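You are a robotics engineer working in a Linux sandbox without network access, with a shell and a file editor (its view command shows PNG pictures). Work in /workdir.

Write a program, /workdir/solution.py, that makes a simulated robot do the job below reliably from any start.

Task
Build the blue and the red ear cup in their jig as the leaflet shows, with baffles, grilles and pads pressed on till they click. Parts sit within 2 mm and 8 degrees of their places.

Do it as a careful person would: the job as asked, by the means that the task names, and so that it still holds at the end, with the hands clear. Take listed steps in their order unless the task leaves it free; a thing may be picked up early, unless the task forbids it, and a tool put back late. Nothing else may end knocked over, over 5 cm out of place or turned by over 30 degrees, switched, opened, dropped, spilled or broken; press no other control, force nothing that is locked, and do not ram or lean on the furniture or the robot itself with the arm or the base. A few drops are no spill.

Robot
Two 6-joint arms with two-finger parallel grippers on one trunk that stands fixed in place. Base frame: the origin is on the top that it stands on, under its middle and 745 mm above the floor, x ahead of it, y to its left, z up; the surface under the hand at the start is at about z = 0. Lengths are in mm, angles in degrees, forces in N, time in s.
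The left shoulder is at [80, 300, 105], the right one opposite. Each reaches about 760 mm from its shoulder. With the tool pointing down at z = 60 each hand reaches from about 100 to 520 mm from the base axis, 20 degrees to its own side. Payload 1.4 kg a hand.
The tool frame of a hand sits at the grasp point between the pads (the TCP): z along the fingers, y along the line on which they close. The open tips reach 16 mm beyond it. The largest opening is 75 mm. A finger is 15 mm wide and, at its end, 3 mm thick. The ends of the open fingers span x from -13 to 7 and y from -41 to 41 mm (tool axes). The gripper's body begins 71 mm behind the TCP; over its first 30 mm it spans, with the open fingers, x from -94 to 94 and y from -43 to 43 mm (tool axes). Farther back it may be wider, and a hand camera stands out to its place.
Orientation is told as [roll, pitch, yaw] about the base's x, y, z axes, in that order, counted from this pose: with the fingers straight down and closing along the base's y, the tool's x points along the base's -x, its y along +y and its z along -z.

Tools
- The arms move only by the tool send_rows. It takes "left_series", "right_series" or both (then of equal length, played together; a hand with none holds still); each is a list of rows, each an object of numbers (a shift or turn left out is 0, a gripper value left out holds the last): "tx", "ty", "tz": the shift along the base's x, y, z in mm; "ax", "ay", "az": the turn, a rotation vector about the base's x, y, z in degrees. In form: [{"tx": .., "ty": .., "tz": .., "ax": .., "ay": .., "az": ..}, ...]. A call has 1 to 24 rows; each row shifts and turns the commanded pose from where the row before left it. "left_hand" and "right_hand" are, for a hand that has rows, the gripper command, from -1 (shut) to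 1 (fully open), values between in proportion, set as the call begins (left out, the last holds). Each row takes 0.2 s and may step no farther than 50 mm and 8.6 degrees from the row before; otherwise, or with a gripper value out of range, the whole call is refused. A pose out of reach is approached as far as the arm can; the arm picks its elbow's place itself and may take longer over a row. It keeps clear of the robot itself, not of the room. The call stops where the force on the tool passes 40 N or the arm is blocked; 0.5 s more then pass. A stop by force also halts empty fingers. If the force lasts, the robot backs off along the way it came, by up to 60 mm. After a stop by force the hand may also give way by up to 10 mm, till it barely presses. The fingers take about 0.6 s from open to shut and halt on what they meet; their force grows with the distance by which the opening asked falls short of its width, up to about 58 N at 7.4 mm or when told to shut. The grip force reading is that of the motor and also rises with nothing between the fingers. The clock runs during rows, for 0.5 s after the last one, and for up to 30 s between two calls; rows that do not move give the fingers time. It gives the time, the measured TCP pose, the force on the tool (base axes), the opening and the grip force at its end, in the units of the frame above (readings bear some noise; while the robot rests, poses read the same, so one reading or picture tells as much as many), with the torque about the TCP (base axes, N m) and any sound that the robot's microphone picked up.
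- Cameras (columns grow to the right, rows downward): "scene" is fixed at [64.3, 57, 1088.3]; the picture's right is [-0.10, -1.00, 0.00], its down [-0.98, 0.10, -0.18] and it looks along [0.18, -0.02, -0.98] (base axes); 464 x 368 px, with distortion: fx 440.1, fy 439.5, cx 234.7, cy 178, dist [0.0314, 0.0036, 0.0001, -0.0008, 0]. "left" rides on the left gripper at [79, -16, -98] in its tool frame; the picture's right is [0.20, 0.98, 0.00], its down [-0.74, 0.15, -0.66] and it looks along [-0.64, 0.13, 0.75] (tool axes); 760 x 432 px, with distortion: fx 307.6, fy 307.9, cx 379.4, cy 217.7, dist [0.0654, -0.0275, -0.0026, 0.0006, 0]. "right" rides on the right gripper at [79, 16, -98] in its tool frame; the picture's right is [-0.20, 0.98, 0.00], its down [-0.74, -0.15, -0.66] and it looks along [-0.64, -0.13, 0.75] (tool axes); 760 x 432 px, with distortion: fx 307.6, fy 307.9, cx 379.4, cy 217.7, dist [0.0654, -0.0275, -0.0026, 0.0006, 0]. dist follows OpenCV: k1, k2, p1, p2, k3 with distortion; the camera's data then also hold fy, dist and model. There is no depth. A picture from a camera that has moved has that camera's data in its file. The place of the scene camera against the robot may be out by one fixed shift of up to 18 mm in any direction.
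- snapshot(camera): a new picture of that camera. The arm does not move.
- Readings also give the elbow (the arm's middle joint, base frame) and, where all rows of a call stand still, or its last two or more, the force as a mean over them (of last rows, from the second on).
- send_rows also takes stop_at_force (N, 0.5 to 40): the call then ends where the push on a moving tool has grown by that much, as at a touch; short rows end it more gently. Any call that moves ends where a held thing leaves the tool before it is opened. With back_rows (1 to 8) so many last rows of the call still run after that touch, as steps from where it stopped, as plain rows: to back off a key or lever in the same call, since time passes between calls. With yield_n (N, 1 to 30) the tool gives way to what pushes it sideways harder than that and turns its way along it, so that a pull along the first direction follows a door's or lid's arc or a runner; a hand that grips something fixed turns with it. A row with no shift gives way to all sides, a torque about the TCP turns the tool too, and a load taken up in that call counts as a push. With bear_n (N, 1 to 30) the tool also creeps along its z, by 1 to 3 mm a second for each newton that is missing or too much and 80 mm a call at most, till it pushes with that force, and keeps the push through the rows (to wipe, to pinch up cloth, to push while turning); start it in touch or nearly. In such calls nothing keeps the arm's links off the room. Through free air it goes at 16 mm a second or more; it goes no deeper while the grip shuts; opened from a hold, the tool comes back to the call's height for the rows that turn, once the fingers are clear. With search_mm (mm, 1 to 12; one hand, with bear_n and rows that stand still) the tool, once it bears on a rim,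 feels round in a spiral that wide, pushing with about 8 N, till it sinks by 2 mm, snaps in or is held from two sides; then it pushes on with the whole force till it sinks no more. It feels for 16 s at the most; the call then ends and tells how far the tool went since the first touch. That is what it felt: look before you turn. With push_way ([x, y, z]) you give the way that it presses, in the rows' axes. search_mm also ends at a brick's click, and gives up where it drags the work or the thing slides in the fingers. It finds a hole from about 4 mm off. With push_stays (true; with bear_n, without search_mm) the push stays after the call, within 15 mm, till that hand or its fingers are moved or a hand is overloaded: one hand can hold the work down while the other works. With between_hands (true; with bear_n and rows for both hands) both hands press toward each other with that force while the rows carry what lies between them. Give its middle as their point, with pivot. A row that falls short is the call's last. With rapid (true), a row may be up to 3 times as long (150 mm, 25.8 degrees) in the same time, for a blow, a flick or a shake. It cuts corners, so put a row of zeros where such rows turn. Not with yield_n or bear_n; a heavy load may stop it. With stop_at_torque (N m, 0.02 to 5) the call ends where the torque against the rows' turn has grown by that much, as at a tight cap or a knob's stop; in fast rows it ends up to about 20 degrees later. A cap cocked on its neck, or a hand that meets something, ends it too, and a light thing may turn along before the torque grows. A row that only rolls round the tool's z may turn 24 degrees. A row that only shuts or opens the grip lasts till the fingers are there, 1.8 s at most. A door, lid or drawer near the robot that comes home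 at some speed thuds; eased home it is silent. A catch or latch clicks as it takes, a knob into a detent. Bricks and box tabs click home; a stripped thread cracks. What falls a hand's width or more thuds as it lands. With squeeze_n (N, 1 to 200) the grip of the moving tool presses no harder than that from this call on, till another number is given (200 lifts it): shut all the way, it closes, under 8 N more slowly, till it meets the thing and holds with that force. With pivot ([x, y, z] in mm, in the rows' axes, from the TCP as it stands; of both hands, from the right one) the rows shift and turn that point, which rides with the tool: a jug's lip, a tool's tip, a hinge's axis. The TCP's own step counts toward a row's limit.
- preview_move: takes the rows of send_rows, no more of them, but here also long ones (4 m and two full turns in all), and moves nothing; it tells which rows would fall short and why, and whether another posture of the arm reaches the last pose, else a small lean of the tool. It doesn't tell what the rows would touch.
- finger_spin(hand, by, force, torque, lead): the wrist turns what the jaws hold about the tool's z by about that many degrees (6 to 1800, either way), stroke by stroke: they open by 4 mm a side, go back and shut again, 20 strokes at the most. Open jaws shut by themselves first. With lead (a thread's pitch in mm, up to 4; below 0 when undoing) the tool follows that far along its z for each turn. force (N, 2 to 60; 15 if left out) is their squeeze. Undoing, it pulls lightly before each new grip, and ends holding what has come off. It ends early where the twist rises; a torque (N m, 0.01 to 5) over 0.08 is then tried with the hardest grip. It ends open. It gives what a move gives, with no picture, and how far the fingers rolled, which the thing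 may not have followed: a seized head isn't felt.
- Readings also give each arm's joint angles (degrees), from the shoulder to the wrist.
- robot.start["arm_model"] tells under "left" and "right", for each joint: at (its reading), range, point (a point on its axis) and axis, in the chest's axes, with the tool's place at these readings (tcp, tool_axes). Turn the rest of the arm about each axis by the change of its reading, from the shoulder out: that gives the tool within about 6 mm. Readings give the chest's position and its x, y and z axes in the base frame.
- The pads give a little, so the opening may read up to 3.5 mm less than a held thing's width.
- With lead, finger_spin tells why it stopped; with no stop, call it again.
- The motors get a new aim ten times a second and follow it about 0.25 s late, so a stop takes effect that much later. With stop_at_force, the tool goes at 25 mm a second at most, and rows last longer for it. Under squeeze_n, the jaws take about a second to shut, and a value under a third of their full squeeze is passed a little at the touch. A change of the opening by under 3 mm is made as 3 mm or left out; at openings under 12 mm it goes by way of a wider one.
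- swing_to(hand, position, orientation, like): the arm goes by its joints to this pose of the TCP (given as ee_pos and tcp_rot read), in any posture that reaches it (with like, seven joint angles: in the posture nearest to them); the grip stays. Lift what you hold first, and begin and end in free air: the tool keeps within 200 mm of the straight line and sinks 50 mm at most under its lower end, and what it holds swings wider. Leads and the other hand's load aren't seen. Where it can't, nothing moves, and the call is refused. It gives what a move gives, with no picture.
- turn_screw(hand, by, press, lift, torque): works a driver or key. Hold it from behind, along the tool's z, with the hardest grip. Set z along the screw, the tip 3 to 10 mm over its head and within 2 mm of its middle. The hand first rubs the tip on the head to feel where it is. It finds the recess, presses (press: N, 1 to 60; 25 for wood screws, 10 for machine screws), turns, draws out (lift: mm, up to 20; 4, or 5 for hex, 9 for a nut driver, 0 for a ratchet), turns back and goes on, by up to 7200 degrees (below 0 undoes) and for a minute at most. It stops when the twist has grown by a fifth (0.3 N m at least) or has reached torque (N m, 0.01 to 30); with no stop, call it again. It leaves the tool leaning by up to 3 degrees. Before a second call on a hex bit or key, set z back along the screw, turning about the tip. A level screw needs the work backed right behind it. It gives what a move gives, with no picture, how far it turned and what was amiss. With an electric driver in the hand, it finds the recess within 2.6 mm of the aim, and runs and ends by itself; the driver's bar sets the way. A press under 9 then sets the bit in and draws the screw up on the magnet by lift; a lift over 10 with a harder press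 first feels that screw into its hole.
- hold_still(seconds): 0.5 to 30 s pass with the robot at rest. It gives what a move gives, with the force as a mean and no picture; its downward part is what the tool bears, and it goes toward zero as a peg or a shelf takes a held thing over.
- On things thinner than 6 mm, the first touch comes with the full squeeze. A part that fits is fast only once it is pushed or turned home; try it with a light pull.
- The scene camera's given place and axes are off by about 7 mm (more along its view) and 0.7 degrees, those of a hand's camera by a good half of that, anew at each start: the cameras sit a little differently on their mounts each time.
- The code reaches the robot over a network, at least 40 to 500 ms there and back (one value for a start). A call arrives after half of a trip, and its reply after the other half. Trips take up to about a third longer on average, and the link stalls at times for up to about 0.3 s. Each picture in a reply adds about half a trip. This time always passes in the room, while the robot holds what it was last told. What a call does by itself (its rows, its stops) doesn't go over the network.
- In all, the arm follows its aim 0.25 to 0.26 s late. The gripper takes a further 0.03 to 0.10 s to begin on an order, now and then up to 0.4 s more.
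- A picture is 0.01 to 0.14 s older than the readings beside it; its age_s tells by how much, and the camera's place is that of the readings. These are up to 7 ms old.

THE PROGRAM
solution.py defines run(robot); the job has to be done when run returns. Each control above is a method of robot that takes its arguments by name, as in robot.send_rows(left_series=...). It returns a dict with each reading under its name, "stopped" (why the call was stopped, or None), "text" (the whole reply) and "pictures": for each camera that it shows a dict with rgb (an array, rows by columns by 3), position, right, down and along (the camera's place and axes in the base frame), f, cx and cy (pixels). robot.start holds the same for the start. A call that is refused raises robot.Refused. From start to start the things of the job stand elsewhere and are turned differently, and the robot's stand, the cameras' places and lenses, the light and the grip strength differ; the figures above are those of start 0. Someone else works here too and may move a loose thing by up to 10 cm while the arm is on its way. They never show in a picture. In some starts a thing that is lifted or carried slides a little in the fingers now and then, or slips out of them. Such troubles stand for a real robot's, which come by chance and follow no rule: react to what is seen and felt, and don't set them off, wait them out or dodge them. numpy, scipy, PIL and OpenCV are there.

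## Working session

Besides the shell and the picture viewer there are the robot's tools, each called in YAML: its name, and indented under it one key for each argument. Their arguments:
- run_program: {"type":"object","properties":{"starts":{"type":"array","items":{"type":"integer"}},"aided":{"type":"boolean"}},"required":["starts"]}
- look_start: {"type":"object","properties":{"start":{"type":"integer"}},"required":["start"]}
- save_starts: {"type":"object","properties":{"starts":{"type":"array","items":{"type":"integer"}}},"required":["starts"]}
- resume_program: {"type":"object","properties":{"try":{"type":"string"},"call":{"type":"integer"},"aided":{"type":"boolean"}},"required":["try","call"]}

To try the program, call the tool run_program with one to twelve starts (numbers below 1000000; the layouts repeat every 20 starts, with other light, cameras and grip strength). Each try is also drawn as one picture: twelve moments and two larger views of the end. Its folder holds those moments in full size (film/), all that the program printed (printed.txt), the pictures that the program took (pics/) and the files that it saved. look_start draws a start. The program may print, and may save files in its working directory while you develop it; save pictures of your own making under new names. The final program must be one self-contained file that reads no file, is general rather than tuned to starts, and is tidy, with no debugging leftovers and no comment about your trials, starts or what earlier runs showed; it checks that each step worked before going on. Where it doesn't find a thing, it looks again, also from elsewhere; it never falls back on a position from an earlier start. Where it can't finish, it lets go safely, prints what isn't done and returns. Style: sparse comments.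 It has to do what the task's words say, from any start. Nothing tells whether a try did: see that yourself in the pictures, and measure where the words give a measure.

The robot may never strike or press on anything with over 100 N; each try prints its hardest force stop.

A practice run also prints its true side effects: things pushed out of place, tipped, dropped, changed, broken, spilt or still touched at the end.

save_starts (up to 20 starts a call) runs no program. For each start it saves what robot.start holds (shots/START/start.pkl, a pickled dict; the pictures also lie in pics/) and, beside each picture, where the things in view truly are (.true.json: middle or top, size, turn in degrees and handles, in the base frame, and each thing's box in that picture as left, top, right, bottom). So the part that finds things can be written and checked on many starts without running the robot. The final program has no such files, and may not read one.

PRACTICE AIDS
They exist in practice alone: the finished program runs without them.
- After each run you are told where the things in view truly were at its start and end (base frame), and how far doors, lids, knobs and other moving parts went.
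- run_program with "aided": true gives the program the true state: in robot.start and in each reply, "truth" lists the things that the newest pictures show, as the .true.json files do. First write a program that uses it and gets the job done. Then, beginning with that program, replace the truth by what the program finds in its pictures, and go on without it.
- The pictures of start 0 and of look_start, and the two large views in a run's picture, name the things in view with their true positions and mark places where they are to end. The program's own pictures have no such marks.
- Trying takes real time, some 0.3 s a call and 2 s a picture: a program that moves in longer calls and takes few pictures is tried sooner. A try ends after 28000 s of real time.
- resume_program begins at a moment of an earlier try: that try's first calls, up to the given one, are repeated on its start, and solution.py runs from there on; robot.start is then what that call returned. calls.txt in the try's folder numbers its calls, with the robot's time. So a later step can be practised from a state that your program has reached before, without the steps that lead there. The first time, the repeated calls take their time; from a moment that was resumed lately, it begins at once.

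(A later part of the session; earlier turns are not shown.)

```bash
cd /workdir && cat src/g_survey.py src/f_find.py
```

```text
# ---------------------------------------------------------------- getting about

AROUND = unit(np.array([[x, y, z] for x in (-1, 0, 1) for y in (-1, 0, 1) for z in (-1, 0, 1) if x or y or z], float))
FINGER_SKIN = np.array([[x, y, z] for z in (16, 13, 9, 4, -3, -11.5, -20, -30, -43)
                        for x in np.linspace(-6.5 - 0.874 * (16 - z), 6, 5)
                        for y in (0, np.interp(-z, [-16, 11.5, 43], [2.8, 7.6, 20.6]))])
HAND_SKIN = np.vstack([[[x, y, z] for x in (-94, -70, -46, -23, 0) for y in (-60, -30, 0, 30, 60) for z in (-71, -100, -130)],
                       [79, 0, -104] + AROUND * [28, 44, 28]])


def finger_skin(gap):
    return np.vstack([finger_points(FINGER_SKIN, gap, side) for side in (1, -1)])


def arm_skin(arm, angles):
    """Points on the wrist and the links."""
    pivots = arm.chain(angles)[2]
    balls = [(pivots[5], 42), (pivots[4], 55), (pivots[3], 50), (pivots[2], 50)]
    balls += [(pivots[2] + t * (pivots[3] - pivots[2]), 40) for t in (0.25, 0.5, 0.75)]
    return np.vstack([middle + radius * AROUND for middle, radius in balls])


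class Bench:
    """The two arms, what is known about the things before them, and ways that keep clear of them."""

    def __init__(self, robot):
        self.robot = robot
        self.arms = [Arm(robot, side) for side in ("left", "right")]
        self.jig = None
        self.ground = Ground(frame(p=(245, 0, JIG_TOP)), doubt=135)
        self.pictures, self.parts, self.covered, self.lost = [], [], [], []

    def other(self, arm):
        return self.arms[1 - self.arms.index(arm)]

    def room_at(self, points, leave_out=()):
        """The least distance of these points from the parts."""
        room = 12.0
        low, high = points.min(0) - 45, points.max(0) + 45
        for part in self.parts:
            if part not in leave_out and np.all(part.pose[:3, 3] > low) and np.all(part.pose[:3, 3] < high):
                room = min(room, part.shape.distance(apply(inverse(part.pose), points)).min())
        return room

    def bulk_clears(self, points, leave_out=()):
        return np.all(points[:, 2] > self.ground.at(self.ground.padded, points) + 8) and self.room_at(points, leave_out) > 6

    def posture_clears(self, arm, angles, gap, room):
        tool, held = arm.pose_at(angles), [arm.held] if arm.held else []
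        bulk = np.vstack([apply(tool, HAND_SKIN), arm_skin(arm, angles)])
        tips = [finger_skin(gap)] + [apply(arm.in_hand, part.shape.rims[::3, :3]) for part in held]
        other = self.other(arm)
        near = np.linalg.norm(bulk[:, None] - apply(other.pose, [[0, 0, -20], [-40, 0, -100], [70, 0, -100], [-70, 0, -170]]), axis=-1)
        tips = apply(tool, np.vstack(tips))
        return (near.min() > 80 and self.bulk_clears(bulk, held) and self.room_at(tips, held) > room
                and np.all(tips[:, 2] > np.maximum(self.ground.at(self.ground.padded, tips) + room, 3 * room)))

    def raised(self, arm, angles, by):
        """A posture about so much higher, and drawn in a little."""
        start = arm.chain(angles)[0]
        goal = shifted(start, by * (Z - 0.15 * unit((start[:3, 3] - arm.foot) * [1, 1, 0])))
        for _ in range(6):
            T, J, _ = arm.chain(angles)
            J, miss = J * np.c_[[1, 1, 1, 0.7, 0.7, 0.7]], step_between(T, goal) * [1, 1, 1, 0.7, 0.7, 0.7]
            angles = arm.within_limits(angles + np.linalg.solve(J.T @ J + 0.05 * np.eye(6), J.T @ miss), 2)
        return angles

    def route(self, arm, angles, gap):
        """The lowest way by the joints to a posture that keeps clear of everything, or None."""
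        heights = [arm.chain(a)[0][2, 3] for a in (arm.angles, angles)]
        lowest = max(70, min(heights))
        for level in [lowest] + [z for z in (85, 100, 120, 150, 200) if z > lowest + 8]:
            ends = [self.raised(arm, a, level - z) if level > z + 3 else a for a, z in zip((arm.angles, angles), heights)]
            across = arm.sweep(*ends)
            fine = ends[0] + np.linspace(0, 1, 2 * len(across) + 1)[1:-1, None] * (ends[1] - ends[0])
            if all(self.posture_clears(arm, a, gap, 11) for a in fine):
                path = (arm.sweep(arm.angles, ends[0]) if ends[0] is not arm.angles else []) + across
                path += arm.sweep(ends[1], angles) if ends[1] is not angles else []
                if arm.allowed(arm.aims_for(path)[0]):
                    return path
        return None

    def reach(self, arm, target, like=None):
        """Joint angles for a pose and their distance from the joints' ends."""
        if like is None:
            out = target[:3, 3] - arm.foot
            bearing = np.degrees(np.arctan2(out[1], out[0]))
            twist = (np.degrees(np.arctan2(-target[0, 1], target[1, 1])) - bearing + 180) % 360 - 180
            if abs(twist) > 135 or np.hypot(*out[:2]) > 680:
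                return arm.angles, -99.0
            like = np.array([bearing * arm.axes[0, 2], 35, 85, 55, 90, twist * np.sign(arm.axes[5, 2])])
        return arm.solve(target, like)

    def go(self, arm, target, gap=None):
        """Takes the hand to a pose over the top; False if there is no clear way."""
        if any(each.unsure for each in self.arms):
            for each in self.arms:
                each.regain()
        arm.local = np.eye(4)
        angles, margin = self.reach(arm, target)
        widest = max(arm.gap, gap or 0)
        path = margin > 1.5 and self.posture_clears(arm, angles, widest, 0) and self.route(arm, angles, widest)
        if path:
            arm.run(path, gap=gap, rest=2)
        trace("go", arm.side, target[:3, 3].round(), margin, path and len(path))  # DEV
        return bool(path)

    def visit(self, arm, distance, bearing, height, twist, lean, gap=None):
        """Goes to a place given from the arm's foot, or as near to it as there is room."""
        for back in range(4):
            inward = max(bearing, 0) * back / 3
            way = turn(Z * (bearing - inward) * arm.sign)
            target = frame(way @ turn(-Y * (lean + 4 * back)) @ hand_axes(min(twist + inward, 90) * arm.sign),
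                           arm.foot + way @ [max(distance - 18 * back, 190), 0, height])
            if self.go(arm, target, gap):
                return True
        return False

    def park(self, arm):
        if arm.parked is not arm.angles and self.visit(arm, *PARKING):
            arm.parked = arm.angles


# Places to look from, for the left arm: distance and bearing from its foot, height, the hand's turn, its lean.
OVERVIEW = [(300, -25, 185, -10, 10), (250, -50, 175, 0, 6), (290, -35, 170, -35, 6), (330, -15, 165, -50, 8)]
ROUND = [(260, -40, 150, -85, 0), (200, -65, 150, -10, 0), (190, -25, 150, 0, 0), (190, 15, 150, 0, 0),
         (200, 55, 150, 0, 0), (270, 40, 150, 75, 0), (330, 30, 165, 0, 8), (350, 0, 165, 0, 10),
         (350, -25, 165, 20, 10), (350, -45, 165, 25, 10), (300, 5, 150, -80, 0), (300, -10, 150, 80, 0)]
PARKING = (200, 10, 140, 0, 0)
# Views of the jig for the calibration: the hand's offset along its heading, height, turn and lean.
JIG_VIEWS = [(30, 110, 0, 0), (40, 130, 50, 4), (-20, 90, 10, 22), (40, 130, -50, 4), (30, 150, -15, 18), (10, 85, 80, 0)]


def view_jig(bench, picture, rough):
    """Measures the jig in a picture, for the calibration."""
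    if rough:
        score, guess = spot_jig(picture)
        if score < 0.015:
            return None
        pose, information, count, share = fit_jig(picture, guess, (12, 8, 5, 3, 2, 2), [20, 20, 20, 5, 5, 5])
    else:
        pose, information, count, share = fit_jig(picture, bench.jig, (8, 5, 3, 2, 2), [5, 5, 5, 1.5, 1.5, 1.5])
    trace("jig", picture.arm.side, rough and round(score, 3), count, round(share, 2), pose[:3, 3].round(1), turn_of(pose[:3, :3]).round(1))  # DEV
    if count < 90 or share < 0.45:
        return None
    picture.jig_view = (inverse(picture.pose) @ pose, information)
    return pose


def get_bearings(bench, arm):
    """Finds the fingers and the jig with this arm's camera and calibrates the arm."""
    taken = [arm.look() for station in OVERVIEW if bench.visit(arm, *station, gap=FULL_GAP)]
    find_camera_mount(arm, taken)
    for picture in taken:
        picture.update()
    found = [view_jig(bench, picture, True) for picture in taken]
    for station in ROUND[:3] + ROUND[7:]:
        if all(pose is None for pose in found) and bench.visit(arm, *station, gap=0):
            taken.append(arm.look())
            found.append(view_jig(bench, taken[-1], True))
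    found = [pose for pose in found if pose is not None]
    if not found:
        raise Trouble("the jig was not found")
    if bench.jig is None:
        bench.jig = frame(turn(Z * turn_of(found[0][:3, :3])[2]), np.r_[found[0][:2, 3], JIG_TOP])
    bench.pictures += taken
    bench.jig = calibrate(bench.arms, bench.pictures, bench.jig)
    bench.ground = Ground(bench.jig, doubt=10)
    out = bench.jig[:3, 3] - arm.foot
    bearing = np.degrees(np.arctan2(out[1], out[0])) * arm.sign
    for ahead, height, twist, lean in JIG_VIEWS:
        place = out + turn(Z * (bearing + twist) * arm.sign) @ (ahead * X)
        if bench.visit(arm, min(np.hypot(*place[:2]), 400), np.degrees(np.arctan2(place[1], place[0])) * arm.sign,
                       height, twist, lean, gap=0):
            picture = arm.look()
            bench.pictures.append(picture)
            if view_jig(bench, picture, False) is None:
                view_jig(bench, picture, True)
            bench.jig = calibrate(bench.arms, bench.pictures, bench.jig)
    balance_colours(arm, [p for p in bench.pictures if p.arm is arm and p.jig_view is not None], bench.jig)


def look_round(bench, arm):
    taken = [arm.look() for station in ROUND if bench.visit(arm, *station, gap=0)]
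    bench.park(arm)
    return taken


# ---------------------------------------------------------------- finding things

CELL = 2.0
TABLE_HALF, TABLE_DEPTH = 605.0, 445.0  # the top's extent, from the jig's middle
BOARD_TOP, POST_TOP, POST_RADIUS, CARTON_TOP = 6.0, 14.0, 18.0, 110.0
LEAFLET_HALF, LEAFLET_SLOPE, LEAFLET_TOP = 210.0, 2.75, 270.0
# What each kind of part looks like from above, at which heights, and the radius of its hollow.
LOOKS = {"baffle": (None, (19, 10), -1), "shell": (None, (19,), -1), "pad": ("black", (10,), 13), "driver": ("gold", (10,), -1),
         "grille": ("rough", (19, 10), -1), "board": ("green", (10,), 7), "lens": ("white", (10,), -1)}


def disc(radius, hole=-1.0):
    steps = np.arange(-int(radius / CELL) - 1, int(radius / CELL) + 2) * CELL
    distance = np.hypot(steps[:, None], steps)
    return np.float32((distance <= radius) & (distance > hole))


def mean_over(layer, mask):
    return cv2.filter2D(np.float32(layer), -1, mask / mask.sum(), borderType=cv2.BORDER_CONSTANT)


class Plan:
    """Pictures laid onto a level: how much each cell looks like each material."""

    def __init__(self, pictures, low, high, z, materials):
        xs, ys = np.arange(low[0], high[0], CELL), np.arange(low[1], high[1], CELL)
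        self.cells = np.stack(np.broadcast_arrays(xs[:, None], ys, z), -1)
        self.mean, self.most = ({m: np.zeros(self.cells.shape[:2], np.float32) for m in materials} for _ in range(2))
        self.weight = np.zeros(self.cells.shape[:2], np.float32)
        for picture in pictures:
            rays = np.float32(self.cells - picture.pose[:3, 3])
            lengths = np.linalg.norm(rays, axis=-1)
            near = (rays @ np.float32(picture.pose[:3, 2]) > 0.5 * lengths) & (rays[..., 2] < -0.38 * lengths)
            pixels = picture.project(self.cells[near])
            shown = picture.shows(pixels)
            near[near] = shown
            colours = picture.colours(pixels[shown])
            weight = (250 * rays[near, 2] / lengths[near] ** 2) ** 2
            self.weight[near] += weight
            for material in materials:
                value = (picture.sample(picture.roughness(), pixels[shown]) * likeness("shaded", colours)
                         if material == "rough" else likeness(material, colours))
                self.mean[material][near] += weight * value
                self.most[material][near] = np.maximum(self.most[material][near], value)
        for material in materials:
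            self.mean[material] /= self.weight + 1e-3

    def peaks(self, score, apart, count):
        score, found = score.copy(), []
        while len(found) < count and score.max() > 0.06:
            place = self.cells[np.unravel_index(np.argmax(score), score.shape)]
            found.append((score.max(), place))
            score[np.linalg.norm(self.cells - place, axis=-1) < apart] = 0
        return found


class Ground:
    """Heights of the top and of all that stands fixed on it; without pictures, the worst that is likely."""

    def __init__(self, jig, pictures=(), doubt=0.0):
        self.low, high = np.array([-140.0, jig[1, 3] - 720]), np.array([860, jig[1, 3] + 720])
        plan = Plan(pictures, self.low, high, BOARD_TOP, ("mat", "wood"))
        self.cells = plan.cells
        x, y = plan.cells[..., 0], plan.cells[..., 1]
        u, v = np.moveaxis(apply(inverse(jig), plan.cells)[..., :2], -1, 0)
        self.mat, wood = (mean_over(plan.most[m], disc(3)) > 0.6 for m in ("mat", "wood"))
        self.wood = wood & ~self.mat & (u < 170)
        self.plate = (np.abs(u) < JIG_HALF[0] + 1) & (np.abs(v) < JIG_HALF[1] + 1)
        self.unknown = ~(self.mat | wood | self.plate)
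        nearest = tuple(distance_transform_edt(~(self.mat | wood), return_distances=False, return_indices=True))
        self.level = np.float32(np.where(self.plate, JIG_TOP, BOARD_TOP * self.wood[nearest]))
        self.fixed = self.level.copy()
        from_nest = np.hypot(u, np.abs(v) - NEST_Y["blue"])
        self.fixed[(from_nest > NEST_INNER - 2) & (from_nest < NEST_OUTER + 1)] = JIG_TOP + NEST_HEIGHT
        wide = cv2.morphologyEx(np.uint8(~self.mat), cv2.MORPH_OPEN, np.ones((36, 36), np.uint8)) > 0
        self.fixed[wide & (u > 240) & (np.abs(v) > 340)] = CARTON_TOP
        self.fixed[(x < 100) & (np.abs(np.abs(y) - 300) < 104)] = 12
        self.fixed[np.hypot(x - 60, np.abs(y) - 300) < 45] = 130
        self.fixed[np.hypot(x, y) < 58] = 50
        self.fixed[np.hypot(x, y) < 30] = 900
        self.fixed[(np.abs(v) > TABLE_HALF - 4 - doubt) | (u > TABLE_DEPTH - 4)] = 900
        foot = self.find_leaflet(u > 110) if pictures else jig @ frame(p=135 * X)
        u, v = np.moveaxis(apply(inverse(foot), self.cells)[..., :2], -1, 0)
        under = (u > -4) & (np.abs(v) < LEAFLET_HALF + (8 if pictures else 100))
        self.fixed[under] = np.maximum(self.fixed, np.minimum(20 + LEAFLET_SLOPE * u, LEAFLET_TOP))[under]
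        self.padded = cv2.dilate(self.fixed, np.uint8(disc(12)))

    def find_leaflet(self, beyond):
        """The foot of the standing leaflet, a long straight edge beyond the jig."""
        steps = np.arange(-15, 16) * CELL, np.arange(-125, 126) * CELL
        window = np.stack(np.broadcast_arrays(steps[0][:, None], steps[1], 0), -1)
        covered, best = np.float32(~self.mat & ~self.wood & beyond), (-1, None)
        for yaw in np.arange(-12, 12.1, 1.5):
            u, v = np.moveaxis(apply(frame(turn(-Z * yaw)), window)[..., :2], -1, 0)
            inside = (u > 0) & (u < 8) & (np.abs(v) < LEAFLET_HALF)
            outside = (u > -14) & (u < 8) & (np.abs(v) < LEAFLET_HALF + 30) & ~inside
            score = mean_over(covered, np.float32(inside)) - mean_over(covered, np.float32(outside))
            score[self.cells[..., 0] > 660] = 0
            place = np.unravel_index(np.argmax(score), score.shape)
            if score[place] > best[0]:
                best = score[place], frame(turn(Z * yaw), self.cells[place])
        trace("leaflet", best[0], best[1][:3, 3], turn_of(best[1][:3, :3]))  # DEV
        return best[1]

    def account_for(self, part):
        """The top is bare where a part hid it, but for the post that it may rest on."""
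        distance = np.linalg.norm((self.cells - part.middle)[..., :2], axis=-1)
        self.unknown &= distance > part.shape.radius + 9
        if part.lowest > BOARD_TOP + 4 and part.kind in ("baffle", "grille") and not self.at(self.plate, part.middle):
            self.unknown |= distance < POST_RADIUS

    def gap_under(self, part):
        rims = apply(part.pose, part.shape.rims[:, :3])
        return np.percentile(rims[:, 2] - self.at(self.level, rims), 2)

    def at(self, layer, points):
        index = np.clip(np.rint((np.asarray(points)[..., :2] - self.low) / CELL).astype(int), 0, np.array(layer.shape) - 1)
        return layer[index[..., 0], index[..., 1]]


def good_views(pictures, middle, radius, count):
    """The pictures that show a place best, from sides that differ."""
    rated = []
    for picture in pictures:
        ray = unit(picture.pose[:3, 3] - middle)
        if ray[2] > 0.4 and -ray @ picture.pose[:3, 2] > 0.55:
            shown = picture.shows(picture.project(middle + ring(radius + 3, 0, 12))).mean()
            if shown > 0.6:
                rated.append([shown ** 3 * picture.scale_at(middle) * ray[2], ray, picture])
    chosen = []
    while rated and len(chosen) < count:
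        _, ray, picture = rated.pop(int(np.argmax([r[0] for r in rated])))
        chosen.append(picture)
        for other in rated:
            other[0] *= 1 - 0.6 * ramp(other[1] @ ray, 0.7, 1.0)
    return chosen


def likely_axes(kind, level_only):
    """Ways in which a part may lie."""
    if level_only:
        return [turn(Z * yaw) for yaw in ((0, 45, 90, 135) if kind == "board" else (0,))]
    tilts = {"lens": (45, 90, 135, 180), "driver": (20, 35), "board": (20,)}.get(kind, (15,))
    return [turn(turn(Z * way) @ X * tilt) @ R for tilt in tilts for way in range(0, 360 if tilt < 180 else 1, 60)
            for R in likely_axes(kind, True)[::2]]


def fit_at(kind, colour, place, pictures, ground, others):
    """The best fit of a part about a place, with its agreement."""
    shape = SHAPES[kind]
    views = good_views(pictures, place, shape.radius, 5)
    others = [p for p in others if np.linalg.norm(p.middle - place) < 75]
    tried = []

    def attempt(R, middle, lift=0.0):
        part = Part(kind, colour, frame(R, middle - R[:, 2] * shape.height / 2))
        part.pose[2, 3] += lift - ground.gap_under(part)
        part.fit(views[:3], (6, 3.5), [10, 10, 3, 6, 6, 20], others)
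        part.fit(views[:3], (2,), [5, 5, 3, 8, 8, 10], others)
        tried.append(part)

    if not views:
        return None
    for lift in {"baffle": (8, 0), "grille": (6, 0)}.get(kind, (0,)):
        for R in likely_axes(kind, True):
            attempt(R, place, lift)
    best = max(tried, key=lambda p: p.agreement)
    if best.agreement < 0.6 or kind in ("lens", "board"):
        for R in likely_axes(kind, False):
            attempt(R, best.middle if best.agreement > 0.35 else place)
    tried = sorted(tried, key=lambda p: -p.agreement)[:4]
    for part in tried:
        part.fit(views, (3, 2), [5, 5, 4, 10, 10, 10], others)
        part.fit(views, (1.5, 1.5), [5, 5, 4, 10, 10, 10], others)
        part.agreement *= 1 - ramp(abs(ground.gap_under(part) - 3), 7, 16)
    return max(tried, key=lambda p: p.agreement)


def places_on_jig(kind, pictures, ground, known):
    """The places on the jig where a part fits best; a white one doesn't stand out there by its colour."""
    rated = []
    for place in ground.cells[::3, ::3][ground.plate[::3, ::3]] * [1, 1, 0] + JIG_TOP * Z:
        views = good_views(pictures, place, SHAPES[kind].radius, 3)
        if views and all(np.linalg.norm((place - p.middle)[:2]) > p.shape.radius + 4 for p in known):
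            part = Part(kind, None, frame(p=place)).fit(views, (5, 2.5), [8, 8, 1, 2, 2, 2])
            rated.append((part.agreement, part.middle))
    return sorted(rated, key=lambda r: -r[0])[:4]


def likely_places(kind, colour, plans, ground, known, count, rated):
    """The places that look most like this kind of part, together with those rated already."""
    radius = SHAPES[kind].radius
    material, levels, hole = LOOKS[kind]
    for plan in (plans[z] for z in levels):
        free = ground.at(ground.padded, plan.cells) < 25
        if kind == "lens":
            free &= ground.at(ground.fixed, plan.cells) < JIG_TOP
        for part in known:
            free &= np.linalg.norm((plan.cells - part.middle)[..., :2], axis=-1) > part.shape.radius + 1
        layer = plan.mean[colour or material] * free
        score = free * (mean_over(layer, disc(radius, hole)) - 0.6 * mean_over(layer, disc(radius + 14, radius + 5)))
        rated = rated + plan.peaks(score, radius + 5, count)
    places = []
    for _, place in sorted(rated, key=lambda r: -r[0]):
        if all(np.linalg.norm((place - other)[:2]) > radius for other in places):
            places.append(place)
    return places[:count]


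def find_parts(wanted, pictures, ground, known, low, high):
    """Looks for the wanted (kind, colour) pairs in a window of the top; the known parts are left out."""
    plans = {10: Plan(pictures, low, high, 10, ("white", "green", "gold", "black", "rough", "blue", "red")),
             19: Plan(pictures, low, high, 19, ("rough", "blue", "red"))}
    found = []
    for kind, colour in sorted(set(wanted), key=lambda w: (list(LOOKS).index(w[0]), w[1])):
        count, fits = wanted.count((kind, colour)), []
        on_jig = places_on_jig(kind, pictures, ground, known + found) if kind == "lens" else []
        for place in likely_places(kind, colour, plans, ground, known + found, count + 5, on_jig):
            if sum(p.agreement > 0.68 for p in fits) >= count:
                break
            part = fit_at(kind, colour, place, pictures, ground, known + found)
            trace("fit", kind, colour, place, part and (round(part.agreement, 2), part.middle.round(1), round(part.tilt)))  # DEV
            if part is not None and part.agreement > 0.38 and ground.at(ground.padded, part.middle) < 25:
                fits.append(part)
        for part in sorted(fits, key=lambda p: -p.agreement):
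            apart = [np.linalg.norm(part.middle - p.middle) / max(part.shape.radius, p.shape.radius) for p in known + found]
            if count and min(apart, default=1) > 0.7:
                found.append(part)
                count -= 1
    return found
```

```bash
cd /workdir && cat src/e_parts.py; cat dev/devtools.py; cat dev/stub.py; ls runs | tail -5; ls dev
```

```text
# ---------------------------------------------------------------- the parts

MATERIALS = [None, "tint", "white", "green", "gold", "black", "grey", "mirror", "pale"]


def likeness(material, colour):
    """How well white-balanced colours suit a material, from 0 to 1."""
    total = colour.sum(-1) + 15
    r, g, b = np.moveaxis(colour, -1, 0) / total
    if material == "mirror":
        return np.full(total.shape, 0.7)
    if material == "blue":
        return ramp(b - r, 0.08, 0.22) * ramp(b - g, 0.0, 0.08)
    if material == "red":
        return ramp(r - g, 0.15, 0.3)
    if material == "gold":
        return ramp(g - b, 0.08, 0.14) * ramp(r - g, -0.02, 0.02) * ramp(g - r, -0.25, -0.18)
    if material == "green":
        return ramp(g - r, 0.08, 0.16) * ramp(g - b, 0.135, 0.19)
    if material == "mat":
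        return ramp(g - r, 0.05, 0.1) * ramp(g - b, 0.02, 0.06)
    if material == "wood":
        return ramp(g - b, 0.03, 0.05) * (r > g) * (r - g < 0.07) * (g - b < 0.11) * ramp(total, 170, 230)
    neutral = 1 - ramp(np.ptp([r, g, b], axis=0), 0.07, 0.17)
    if material == "pale":
        return np.maximum(neutral * ramp(total, -60, 220), 0.7 * ramp(np.maximum(r, b) - g, 0.02, 0.06))
    if material == "black":
        return neutral * (1 - ramp(total, 170, 300))
    return neutral * (1 if material == "shaded" else ramp(total, 110, 220))


class Shape:
    """A turned part. Its profile runs round the solid part, outward along the bottom: (r, z, material, sharp)."""

    CELL = 0.1

    def __init__(self, profile, block=None):
        self.corners = np.array([p[:2] for p in profile], float)
        self.radius, self.height = self.corners[:, 0].max(), max(self.corners[:, 1].max(), block[2][1] if block else 0)
        self.faces = np.roll(self.corners, -1, 0) - self.corners
        self.normals = unit(self.faces[:, ::-1] * [1, -1])
        self.block = block
        cells = np.stack(np.meshgrid(np.arange(0, self.radius + 1, self.CELL), np.arange(-1, self.height + 1, self.CELL)), -1)
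        offsets = cells[:, :, None] - self.corners
        along = np.clip(np.sum(offsets * self.faces, -1) / np.sum(self.faces ** 2, -1), 0, 1)
        nearest = np.argmin(np.linalg.norm(offsets - along[..., None] * self.faces, axis=-1), -1)
        solid = np.zeros(cells.shape[:2], np.uint8)
        cv2.fillPoly(solid, [np.int32((self.corners + [0, 1]) / self.CELL)], 1)
        self.section = solid * np.uint8([MATERIALS.index(p[2]) for p in profile])[nearest]
        self.distances = self.CELL * cv2.distanceTransform(np.pad(1 - solid, ((120, 120), (0, 120)), constant_values=1), cv2.DIST_L2, 5)
        rims = []
        for i, (r, z, _, sharp) in enumerate(profile):
            if r > 0 and sharp >= 0:
                out = ring(1, 0, int(np.clip(2.4 * r, 20, 60)))
                sides = [out * n[0] + Z * n[1] for n in self.normals[[i - 1, i]]]
                rims.append(np.c_[out * r + Z * z, np.cross(Z, out), *sides, np.full(len(out), sharp)])
        if block:
            rims += list(self.block_rims())
        self.rims = np.vstack(rims)

    def block_rims(self):
        long, short, (low, high), wall = self.block
        for inset, way in ((0, 1), (wall, -1)):
            corners = np.array([[1, 1, 0], [-1, 1, 0], [-1, -1, 0], [1, -1, 0], [1, 1, 0]]) * [long - inset, short - inset, 0]
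            for a, b in zip(corners, corners[1:]):
                out = np.cross(unit(b - a), Z)
                edges = [(a + high * Z, b + high * Z, Z, way * out, 1)]
                if way > 0:
                    edges += [(a + low * Z, b + low * Z, Z, out, 1), (b + low * Z, b + high * Z, out, unit(b - a), 0)]
                for first, last, one, other, sharp in edges:
                    points, ways = spread([first, last], [int(np.linalg.norm(last - first) / 1.6)], 0.1)
                    yield np.c_[points, ways, np.tile(np.r_[one, other, sharp], (len(points), 1))]

    def material_at(self, points):
        x, y, z = np.moveaxis(points, -1, 0)
        rows, columns = self.section.shape
        found = self.section[np.clip((z + 1) / self.CELL + 0.5, 0, rows - 1).astype(int),
                             np.minimum(np.hypot(x, y) / self.CELL + 0.5, columns - 1).astype(int)]
        if self.block:
            long, short, (low, high), _ = self.block
            found[(np.abs(x) < long) & (np.abs(y) < short) & (z > low) & (z < high)] = MATERIALS.index("white")
        return found

    def distance(self, points):
        """How far points lie from the part, up to about 12 mm."""
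        x, y, z = np.moveaxis(points, -1, 0)
        rows, columns = self.distances.shape
        found = self.distances[np.clip((z + 13) / self.CELL + 0.5, 0, rows - 1).astype(int),
                               np.minimum(np.hypot(x, y) / self.CELL + 0.5, columns - 1).astype(int)]
        if self.block:
            long, short, (low, high), _ = self.block
            found = np.minimum(found, np.linalg.norm(np.maximum(
                np.abs(points - Z * (low + high) / 2) - [long, short, (high - low) / 2], 0), axis=-1))
        return found

    def cast(self, eye, points):
        """The material that rays from the eye through these points meet, and how far before the points."""
        rays = unit(points - eye)
        size = np.hypot(self.radius, self.height / 2)
        lengths = (rays @ (Z * self.height / 2 - eye))[:, None] + np.arange(-size, size, 0.6)
        met = self.material_at(np.float32(eye) + np.float32(rays)[:, None] * np.float32(lengths)[..., None])
        first = np.arange(len(rays)), np.argmax(met > 0, 1)
        return met[first], np.where(met[first] > 0, np.linalg.norm(points - eye, axis=1) - lengths[first], -np.inf)

    def edges(self, eye):
        """Points and directions of the edges seen from the eye, with the material on either side."""
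        points, ways, one, other, sharp = np.split(self.rims, [3, 6, 9, 12], 1)
        facing = [np.sum((eye - points) * n, 1) > 0 for n in (one, other)]
        chosen = (facing[0] != facing[1]) | (facing[0] & (sharp[:, 0] > 0))
        points, ways = [points[chosen]], [ways[chosen]]
        for corner, face, (out, up) in zip(self.corners, self.faces, self.normals):
            cosine = (out * corner[0] - up * (eye[2] - corner[1])) / (out * np.hypot(*eye[:2]) + 1e-9)
            if abs(cosine) < 1 and out > 0.2:
                count = int(np.linalg.norm(face) / 1.5)
                for side in (1, -1):
                    R = turn(Z * np.degrees(np.arctan2(eye[1], eye[0]) + side * np.arccos(cosine)))[:, ::2]
                    points.append((corner + (np.arange(count)[:, None] + 0.5) / max(count, 1) * face) @ R.T)
                    ways.append(np.tile(R @ unit(face), (count, 1)))
        points, ways = np.vstack(points), np.vstack(ways)
        across = unit(np.cross(ways, points - eye))
        materials, before = self.cast(eye, np.vstack([points - 0.4 * across, points + 0.4 * across]))
        seen = before.reshape(2, -1).max(0) < 5
        return points[seen], across[seen], materials.reshape(2, -1).T[seen]


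def profile_of(material, *corners):
    return [(c[0], c[1], c[3] if len(c) > 3 else material, c[2] if len(c) > 2 else 0) for c in corners]


SHAPES = {
    "shell": Shape(profile_of("tint", (6.25, 0), (23.3, 0, 1), (26.3, 4.9), (27.4, 7.6), (28, 17), (28, 24.2, 1), (25.2, 24.2, 1),
                              (25.2, 16), (24.4, 8), (22.1, 2.5), (6.25, 2.5))),
    "lens": Shape(profile_of("white", (0, 0), (4.9, 0, 1), (5.8, 1), (5.8, 3), (9.1, 3, 1, "pale"), (9.1, 11, 1), (3.7, 11, 1),
                             (2.8, 10.1, 1), (2.8, 5), (0, 5))),
    "board": Shape(profile_of("green", (0, 0, 0, "white"), (1.5, 0, 0, "white"), (2.5, 1.2, 0, "white"), (2.5, 4.9, -1), (15, 4.9),
                              (15, 6), (0, 6)), block=(6.7, 4.7, (6.0, 14.0), 1.4)),
    "baffle": Shape(profile_of("tint", (10.4, 0), (23.8, 0), (25, 1), (25, 3.9, -1), (28, 3.9), (28, 8), (10.4, 8, 1))),
    "driver": Shape(profile_of("black", (0, 0), (10, 0), (10, 7, -1), (20, 7), (20, 11.5), (18.3, 12.1, 1, "gold"), (0, 12.1))),
    "grille": Shape(profile_of("grey", (20.9, 0, 0, "mirror"), (22.5, 0, 0, "mirror"), (22.5, 6.8, 1), (21.9, 7.5), (0, 7.5), (0, 6.3), (20.9, 6.3, -1))),
    "pad": Shape(profile_of("black", (22.5, 0), (28.2, 0), (29, 3.8), (29, 10), (28.1, 12.2), (26.1, 14.8), (21.8, 17), (18.7, 15.7),
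                            (15.7, 12.4), (15.4, 8.2), (22.5, 7.5, -1))),
}
CLOSED_CUP = Shape(profile_of("tint", (0, 0), (23.3, 0), (26.3, 4.9), (27.4, 7.6), (28, 17), (28, 28.3, 1), (10.4, 28.3, 1), (10.4, 20), (0, 20)))


class Part:
    def __init__(self, kind, colour, pose):
        self.kind, self.colour, self.pose, self.shape = kind, colour, pose, SHAPES[kind]
        self.agreement, self.failed, self.cup = 0.0, [], None
        self.clicked = self.checked = self.sought = False
        self.shunts = 0

    @property
    def middle(self):
        return apply(self.pose, Z * self.shape.height / 2)

    @property
    def lowest(self):
        return apply(self.pose, self.shape.rims[:, :3])[:, 2].min()

    @property
    def tilt(self):
        return angle_between(self.pose[:3, 2], Z)

    def suits(self, materials, colours):
        fits = np.ones(colours.shape[:-1], np.float32)
        for code in np.unique(materials[materials > 0]):
            name = self.colour if MATERIALS[code] == "tint" else MATERIALS[code]
            seen = colours[materials == code]
            at_least = 0.6 * likeness("shaded", seen) if name in ("white", "grey") else 0.3 * (self.kind in ("driver", "shell"))
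            fits[materials == code] = at_least + (1 - at_least) * likeness(name, seen)
        return fits

    def hides(self, picture, points):
        to_part = inverse(self.pose)
        return self.shape.cast(apply(to_part, picture.pose[:3, 3]), apply(to_part, points))[1] > 1

    def match(self, picture, pose, reach, others=()):
        """Finds the part's edges in a picture: points, pixels per mm of their shift, misses in pixels, quality."""
        points, across, materials = self.shape.edges(apply(inverse(pose), picture.pose[:3, 3]))
        world, across = apply(pose, points), across @ pose[:3, :3].T
        pixels = picture.project(world)
        shown = picture.shows(pixels)
        for other in others:
            shown[shown] = ~other.hides(picture, world[shown])
        if shown.sum() < 8:
            return np.zeros((0, 8))
        points, world, across, materials, pixels = (a[shown] for a in (points, world, across, materials, pixels))
        ways = unit(picture.project(world + 0.1 * np.cross(across, unit(world - picture.pose[:3, 3]))) - pixels)
        shift = (picture.project(world + 0.1 * across) - pixels) * 10
        normals = ways[:, ::-1] * [-1, 1]
        scale = np.sum(normals * shift, 1)
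        normals *= np.sign(scale)[:, None]
        steps, colour, change = picture.across_edges(pixels, normals, reach, self.kind == "grille")
        trust = 1
        for side, way in ((0, 1), (1, -1)):
            beside, own = np.roll(colour, 3 * way, 1), materials[:, side]
            unlike = 1 - 0.7 * self.suits(materials[:, 1 - side], beside)
            trust = trust * (0.03 + np.where(own[:, None] > 0, self.suits(own, beside), unlike))
        strength = np.linalg.norm(change, axis=-1) / np.sqrt(colour.sum(-1) + 60)
        offset, strength = best_edges(steps, strength, trust)
        return np.c_[points, across * np.abs(scale)[:, None] @ pose[:3, :3], -offset, ramp(strength, 0.08, 0.4)]

    def fit(self, pictures, reaches, leeway, others=(), slack=1.0):
        """Fits the pose to the edges in these pictures, each of which may be out by about the slack."""
        guess, count = self.pose, len(pictures)
        stiffness = np.diag(1 / np.r_[leeway, [slack] * 3 * count] ** 2)
        self.shifts = np.zeros((count, 3))
        for reach in reaches:
            rows, edges = [], []
            for i, picture in enumerate(pictures):
                found = self.match(picture, shifted(self.pose, self.shifts[i]), max(reach * picture.scale_at(self.middle), 1.6), others)
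                slopes = found[:, 3:6] @ self.pose[:3, :3].T
                levers = apply(self.pose, found[:, :3]) - self.middle
                rows.append(np.c_[slopes, np.radians(np.cross(levers, slopes)), np.kron(np.eye(count)[i], slopes)])
                edges.append(found[:, 6:])
            J, (miss, quality) = np.vstack(rows), np.vstack(edges).T
            if len(miss) < 20:
                self.agreement = 0.0
                return self
            scale = np.maximum(reach / 2.5 * np.linalg.norm(J[:, :3], axis=1), 0.6)
            centre = frame(p=Z * self.shape.height / 2)
            away = np.r_[step_between(guess @ centre, self.pose @ centre), self.shifts.ravel()]
            change = np.zeros(len(away))
            for _ in range(4):
                weight = quality / (1 + ((miss + J @ change) / scale) ** 2) ** 2 / (2 * scale) ** 2
                information = J.T @ (J * weight[:, None]) + stiffness
                change = -np.linalg.solve(information, J.T @ (weight * miss) + stiffness @ away)
            self.pose = nudged(self.pose @ centre, change[:6]) @ inverse(centre)
            self.shifts += change[6:].reshape(-1, 3)
        self.agreement = np.mean(quality * (np.abs(miss + J @ change) < 0.9))
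        self.doubt = np.sqrt(np.diag(np.linalg.inv(information)))[:6]
        return self


import numpy as np, pickle, time, glob, os, sys, types
def source(dev=True):
    s=''.join(open(f).read() for f in sorted(glob.glob('/workdir/src/[a-z]_*.py')))
    if not dev: s=''.join(l for l in s.splitlines(True) if not l.rstrip().endswith('# DEV'))
    return s
def load():
    m=types.ModuleType('sol'); sys.modules['sol']=m
    src=source(); open('/tmp/sol_%d.py'%os.getpid(),'w').write(src)
    exec(compile(src,'/tmp/sol_%d.py'%os.getpid(),'exec'),m.__dict__); return m
class Rec:
    def __init__(s,m,robot):
        s.m=m; s.robot=robot; s.f=open('log.txt','w',buffering=1); s.t0=time.time(); s.pics=[]; s.sends=[]; s.sights=[]; m.trace=s; s.n=0; s.truth=None; s.troubles=0; s.most=5; s.cap=4000
        np.set_printoptions(precision=2,suppress=True,linewidth=220)
        s.truths=[]; snap=robot.snapshot
        def snapshot(**k):
            r=snap(**k); s.truths.append(r.get('truth')); return r
        robot.snapshot=snapshot
    def __call__(s,kind,*a):
        if kind=='bench': s.bench=a[0]; return
        if kind=='picture':
            p,d=a; p.index=len(s.pics); s.pics.append(p); s.f.write(f'  pic {p.index} {p.arm.side}\n'); return
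        if kind=='sight':
            part,p,step=a; s.sights.append((p.index,part.kind,part.colour,s.m.inverse(p.pose)@part.pose,part.agreement))
            T=[t for t in s.truths[p.index] or [] if KIND.get(t['name'])==part.kind]
            t=T and min(T,key=lambda t:np.linalg.norm(t['centre']-part.middle))
            s.f.write(f"  sight {part.kind} pic {p.index} agr {part.agreement:.2f} at {part.middle.round(1)} tilt {part.tilt:.1f} moved {step[:3].round(1)}"+(f" TRUE {t['centre']} t{t['tilt']} y{t['yaw']}" if t else '')+"\n"); return
        if kind=='send':
            arm,aims,before,r,o=a; s.n+=1
            ex=[l for l in r['text'].split('\n') if not l.startswith(('left_','right_','chest','time_s')) and 'joints allow' not in l]
            s.truth=r.get('truth',s.truth)
            s.sends.append((arm.side,aims[-1],before,arm.angles,arm.force,arm.moment,r['time_s']))
            T=arm.pose
            s.f.write(f"    {r['time_s']:.0f}s {arm.side[0]} n{len(aims)} tip {(T[:3,3]+16*T[:3,2]).round(1)} F {arm.force} gap {arm.gap} {o if o else ''} {ex if ex else ''}\n"); return
        if kind=='clear': return
        s.f.write(f'[{time.time()-s.t0:.0f}] '+kind+' '+' '.join(str(x) for x in a)+'\n')
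        s.troubles+=kind=='TROUBLE'
        if s.troubles>=s.most or time.time()-s.t0>s.cap: s.most=s.cap=1e9; raise SystemError('dev guard')
    def save(s,bench,**more):
        for a in bench.arms: a.robot=a.reply=None
        r=bench.robot; bench.robot=None
        for p in s.pics:
            for k in('free','cache','unspeckled'): p.__dict__.pop(k,None)
        pickle.dump(dict(bench=bench,pics=s.pics,sends=s.sends,sights=s.sights,truths=s.truths,start={k:v for k,v in s.robot.start.items()},**more),open('data.pkl','wb'))
def unpickle(run):
    d=pickle.load(open(f'/workdir/runs/{run}/data.pkl','rb'))
    m=sys.modules['sol']; b=d['bench']
    for p in d['pics']:
        if not hasattr(p,'lag'): p.lag=p.slack*m.LAG
    if len(b.arms[0].errors)==26:
        for arm in b.arms: arm.gains=np.ones(3,np.float32); e=arm.errors; arm.errors=np.r_[e[:12],np.zeros(10),e[20:25]]
        b.jig=m.calibrate(b.arms,d['pics'],b.jig)
        for arm in b.arms: m.balance_colours(arm,[p for p in d['pics'] if p.arm is arm and p.jig_view is not None],b.jig)
    for p in d['pics']: p.free=p.free_of_hand()
    return d
KIND={'cup shell':'shell','lamp lens':'lens','round lamp board':'board','speaker driver':'driver','baffle ring':'baffle','speaker grille':'grille','ear pad':'pad'}
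def truth_parts(m,truth):
    out=[]; seen={}
    for t in truth:
        k=KIND.get(t['name'])
        if k is None: continue
        n=seen[k]=seen.get(k,-1)+1
        p=m.Part(k,('blue','red')[n%2] if k in('shell','baffle') else None,m.frame(m.turn([0,0,t['yaw']]),np.array(t['centre'])-[0,0,m.SHAPES[k].height/2]))
        if t['tilt']==0: p.pose[2,3]=t['foot_top_z'][0]
        p.t=t; out.append(p)
    return out
def layout_truth(n):
    import json
    return (lambda d:d if isinstance(d,list) else d['things'])(json.load(open(f'/workdir/shots/{n%20}/pics/000_scene.true.json')))
def overlay(m,pic,part,size=300,half=None,gamma=.7,others=()):
    import cv2
    c=pic.project(part.middle); h=half or (part.shape.radius+7)*pic.scale_at(part.middle)*1.15; k=size/2/h
    im=cv2.warpAffine(pic.raw,np.array([[k,0,size/2-k*c[0]],[0,k,size/2-k*c[1]]]),(size,size),flags=cv2.INTER_CUBIC)
    im=((im/255.)**gamma*255).astype(np.uint8)
    f=part.match(pic,part.pose,1.5,others)
    for q,e,w in zip(pic.project(m.apply(part.pose,f[:,:3])),f[:,6],f[:,7]):
        cv2.circle(im,tuple(np.int32((k*(q-c)+size/2)*4)),5,(255,255,0) if w>.3 and abs(e)<.9 else (255,0,255),-1,cv2.LINE_AA,2)
    return im
def sheet(ims,cols,path='/tmp/v.png'):
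    import cv2
    ims=list(ims)
    while len(ims)%cols: ims.append(ims[0]*0)
    cv2.imwrite(path,np.vstack([np.hstack(ims[i:i+cols]) for i in range(0,len(ims),cols)])[...,::-1])
import sys; sys.path.insert(0,'/workdir/dev')
import devtools, traceback
def run(robot):
    m=devtools.load(); rec=devtools.Rec(m,robot)
    try: m.run(robot)
    except Exception: rec('EXC',traceback.format_exc()); print('EXC')
    rec.save(rec.bench)
026_start48
027_start49
027_start50
027_start51
027_start52
__pycache__
aimerr.py
boardfit.py
cam.py
devtools.py
dips.py
ed.py
errfit.py
fingfit.py
heldfit.py
ins.py
jig_006_start0.pkl
jig_006_start4.pkl
jigba.py
jigerr.py
jigfit.pkl
kin.py
lash.py
lash2.py
leads.py
leads2.py
lensfit.py
lg.py
libfit.py
marks.py
mkpics.py
mksurv.py
rawlib.py
refit.py
shapefit.py
slips.py
stiff.py
stub.py
t1.py
t10.py
t11.py
t12.py
t2.py
t3.py
t4.py
t5.py
t6.py
t7.py
t8.py
t9.py
tr.py
z.py
zp.py
```

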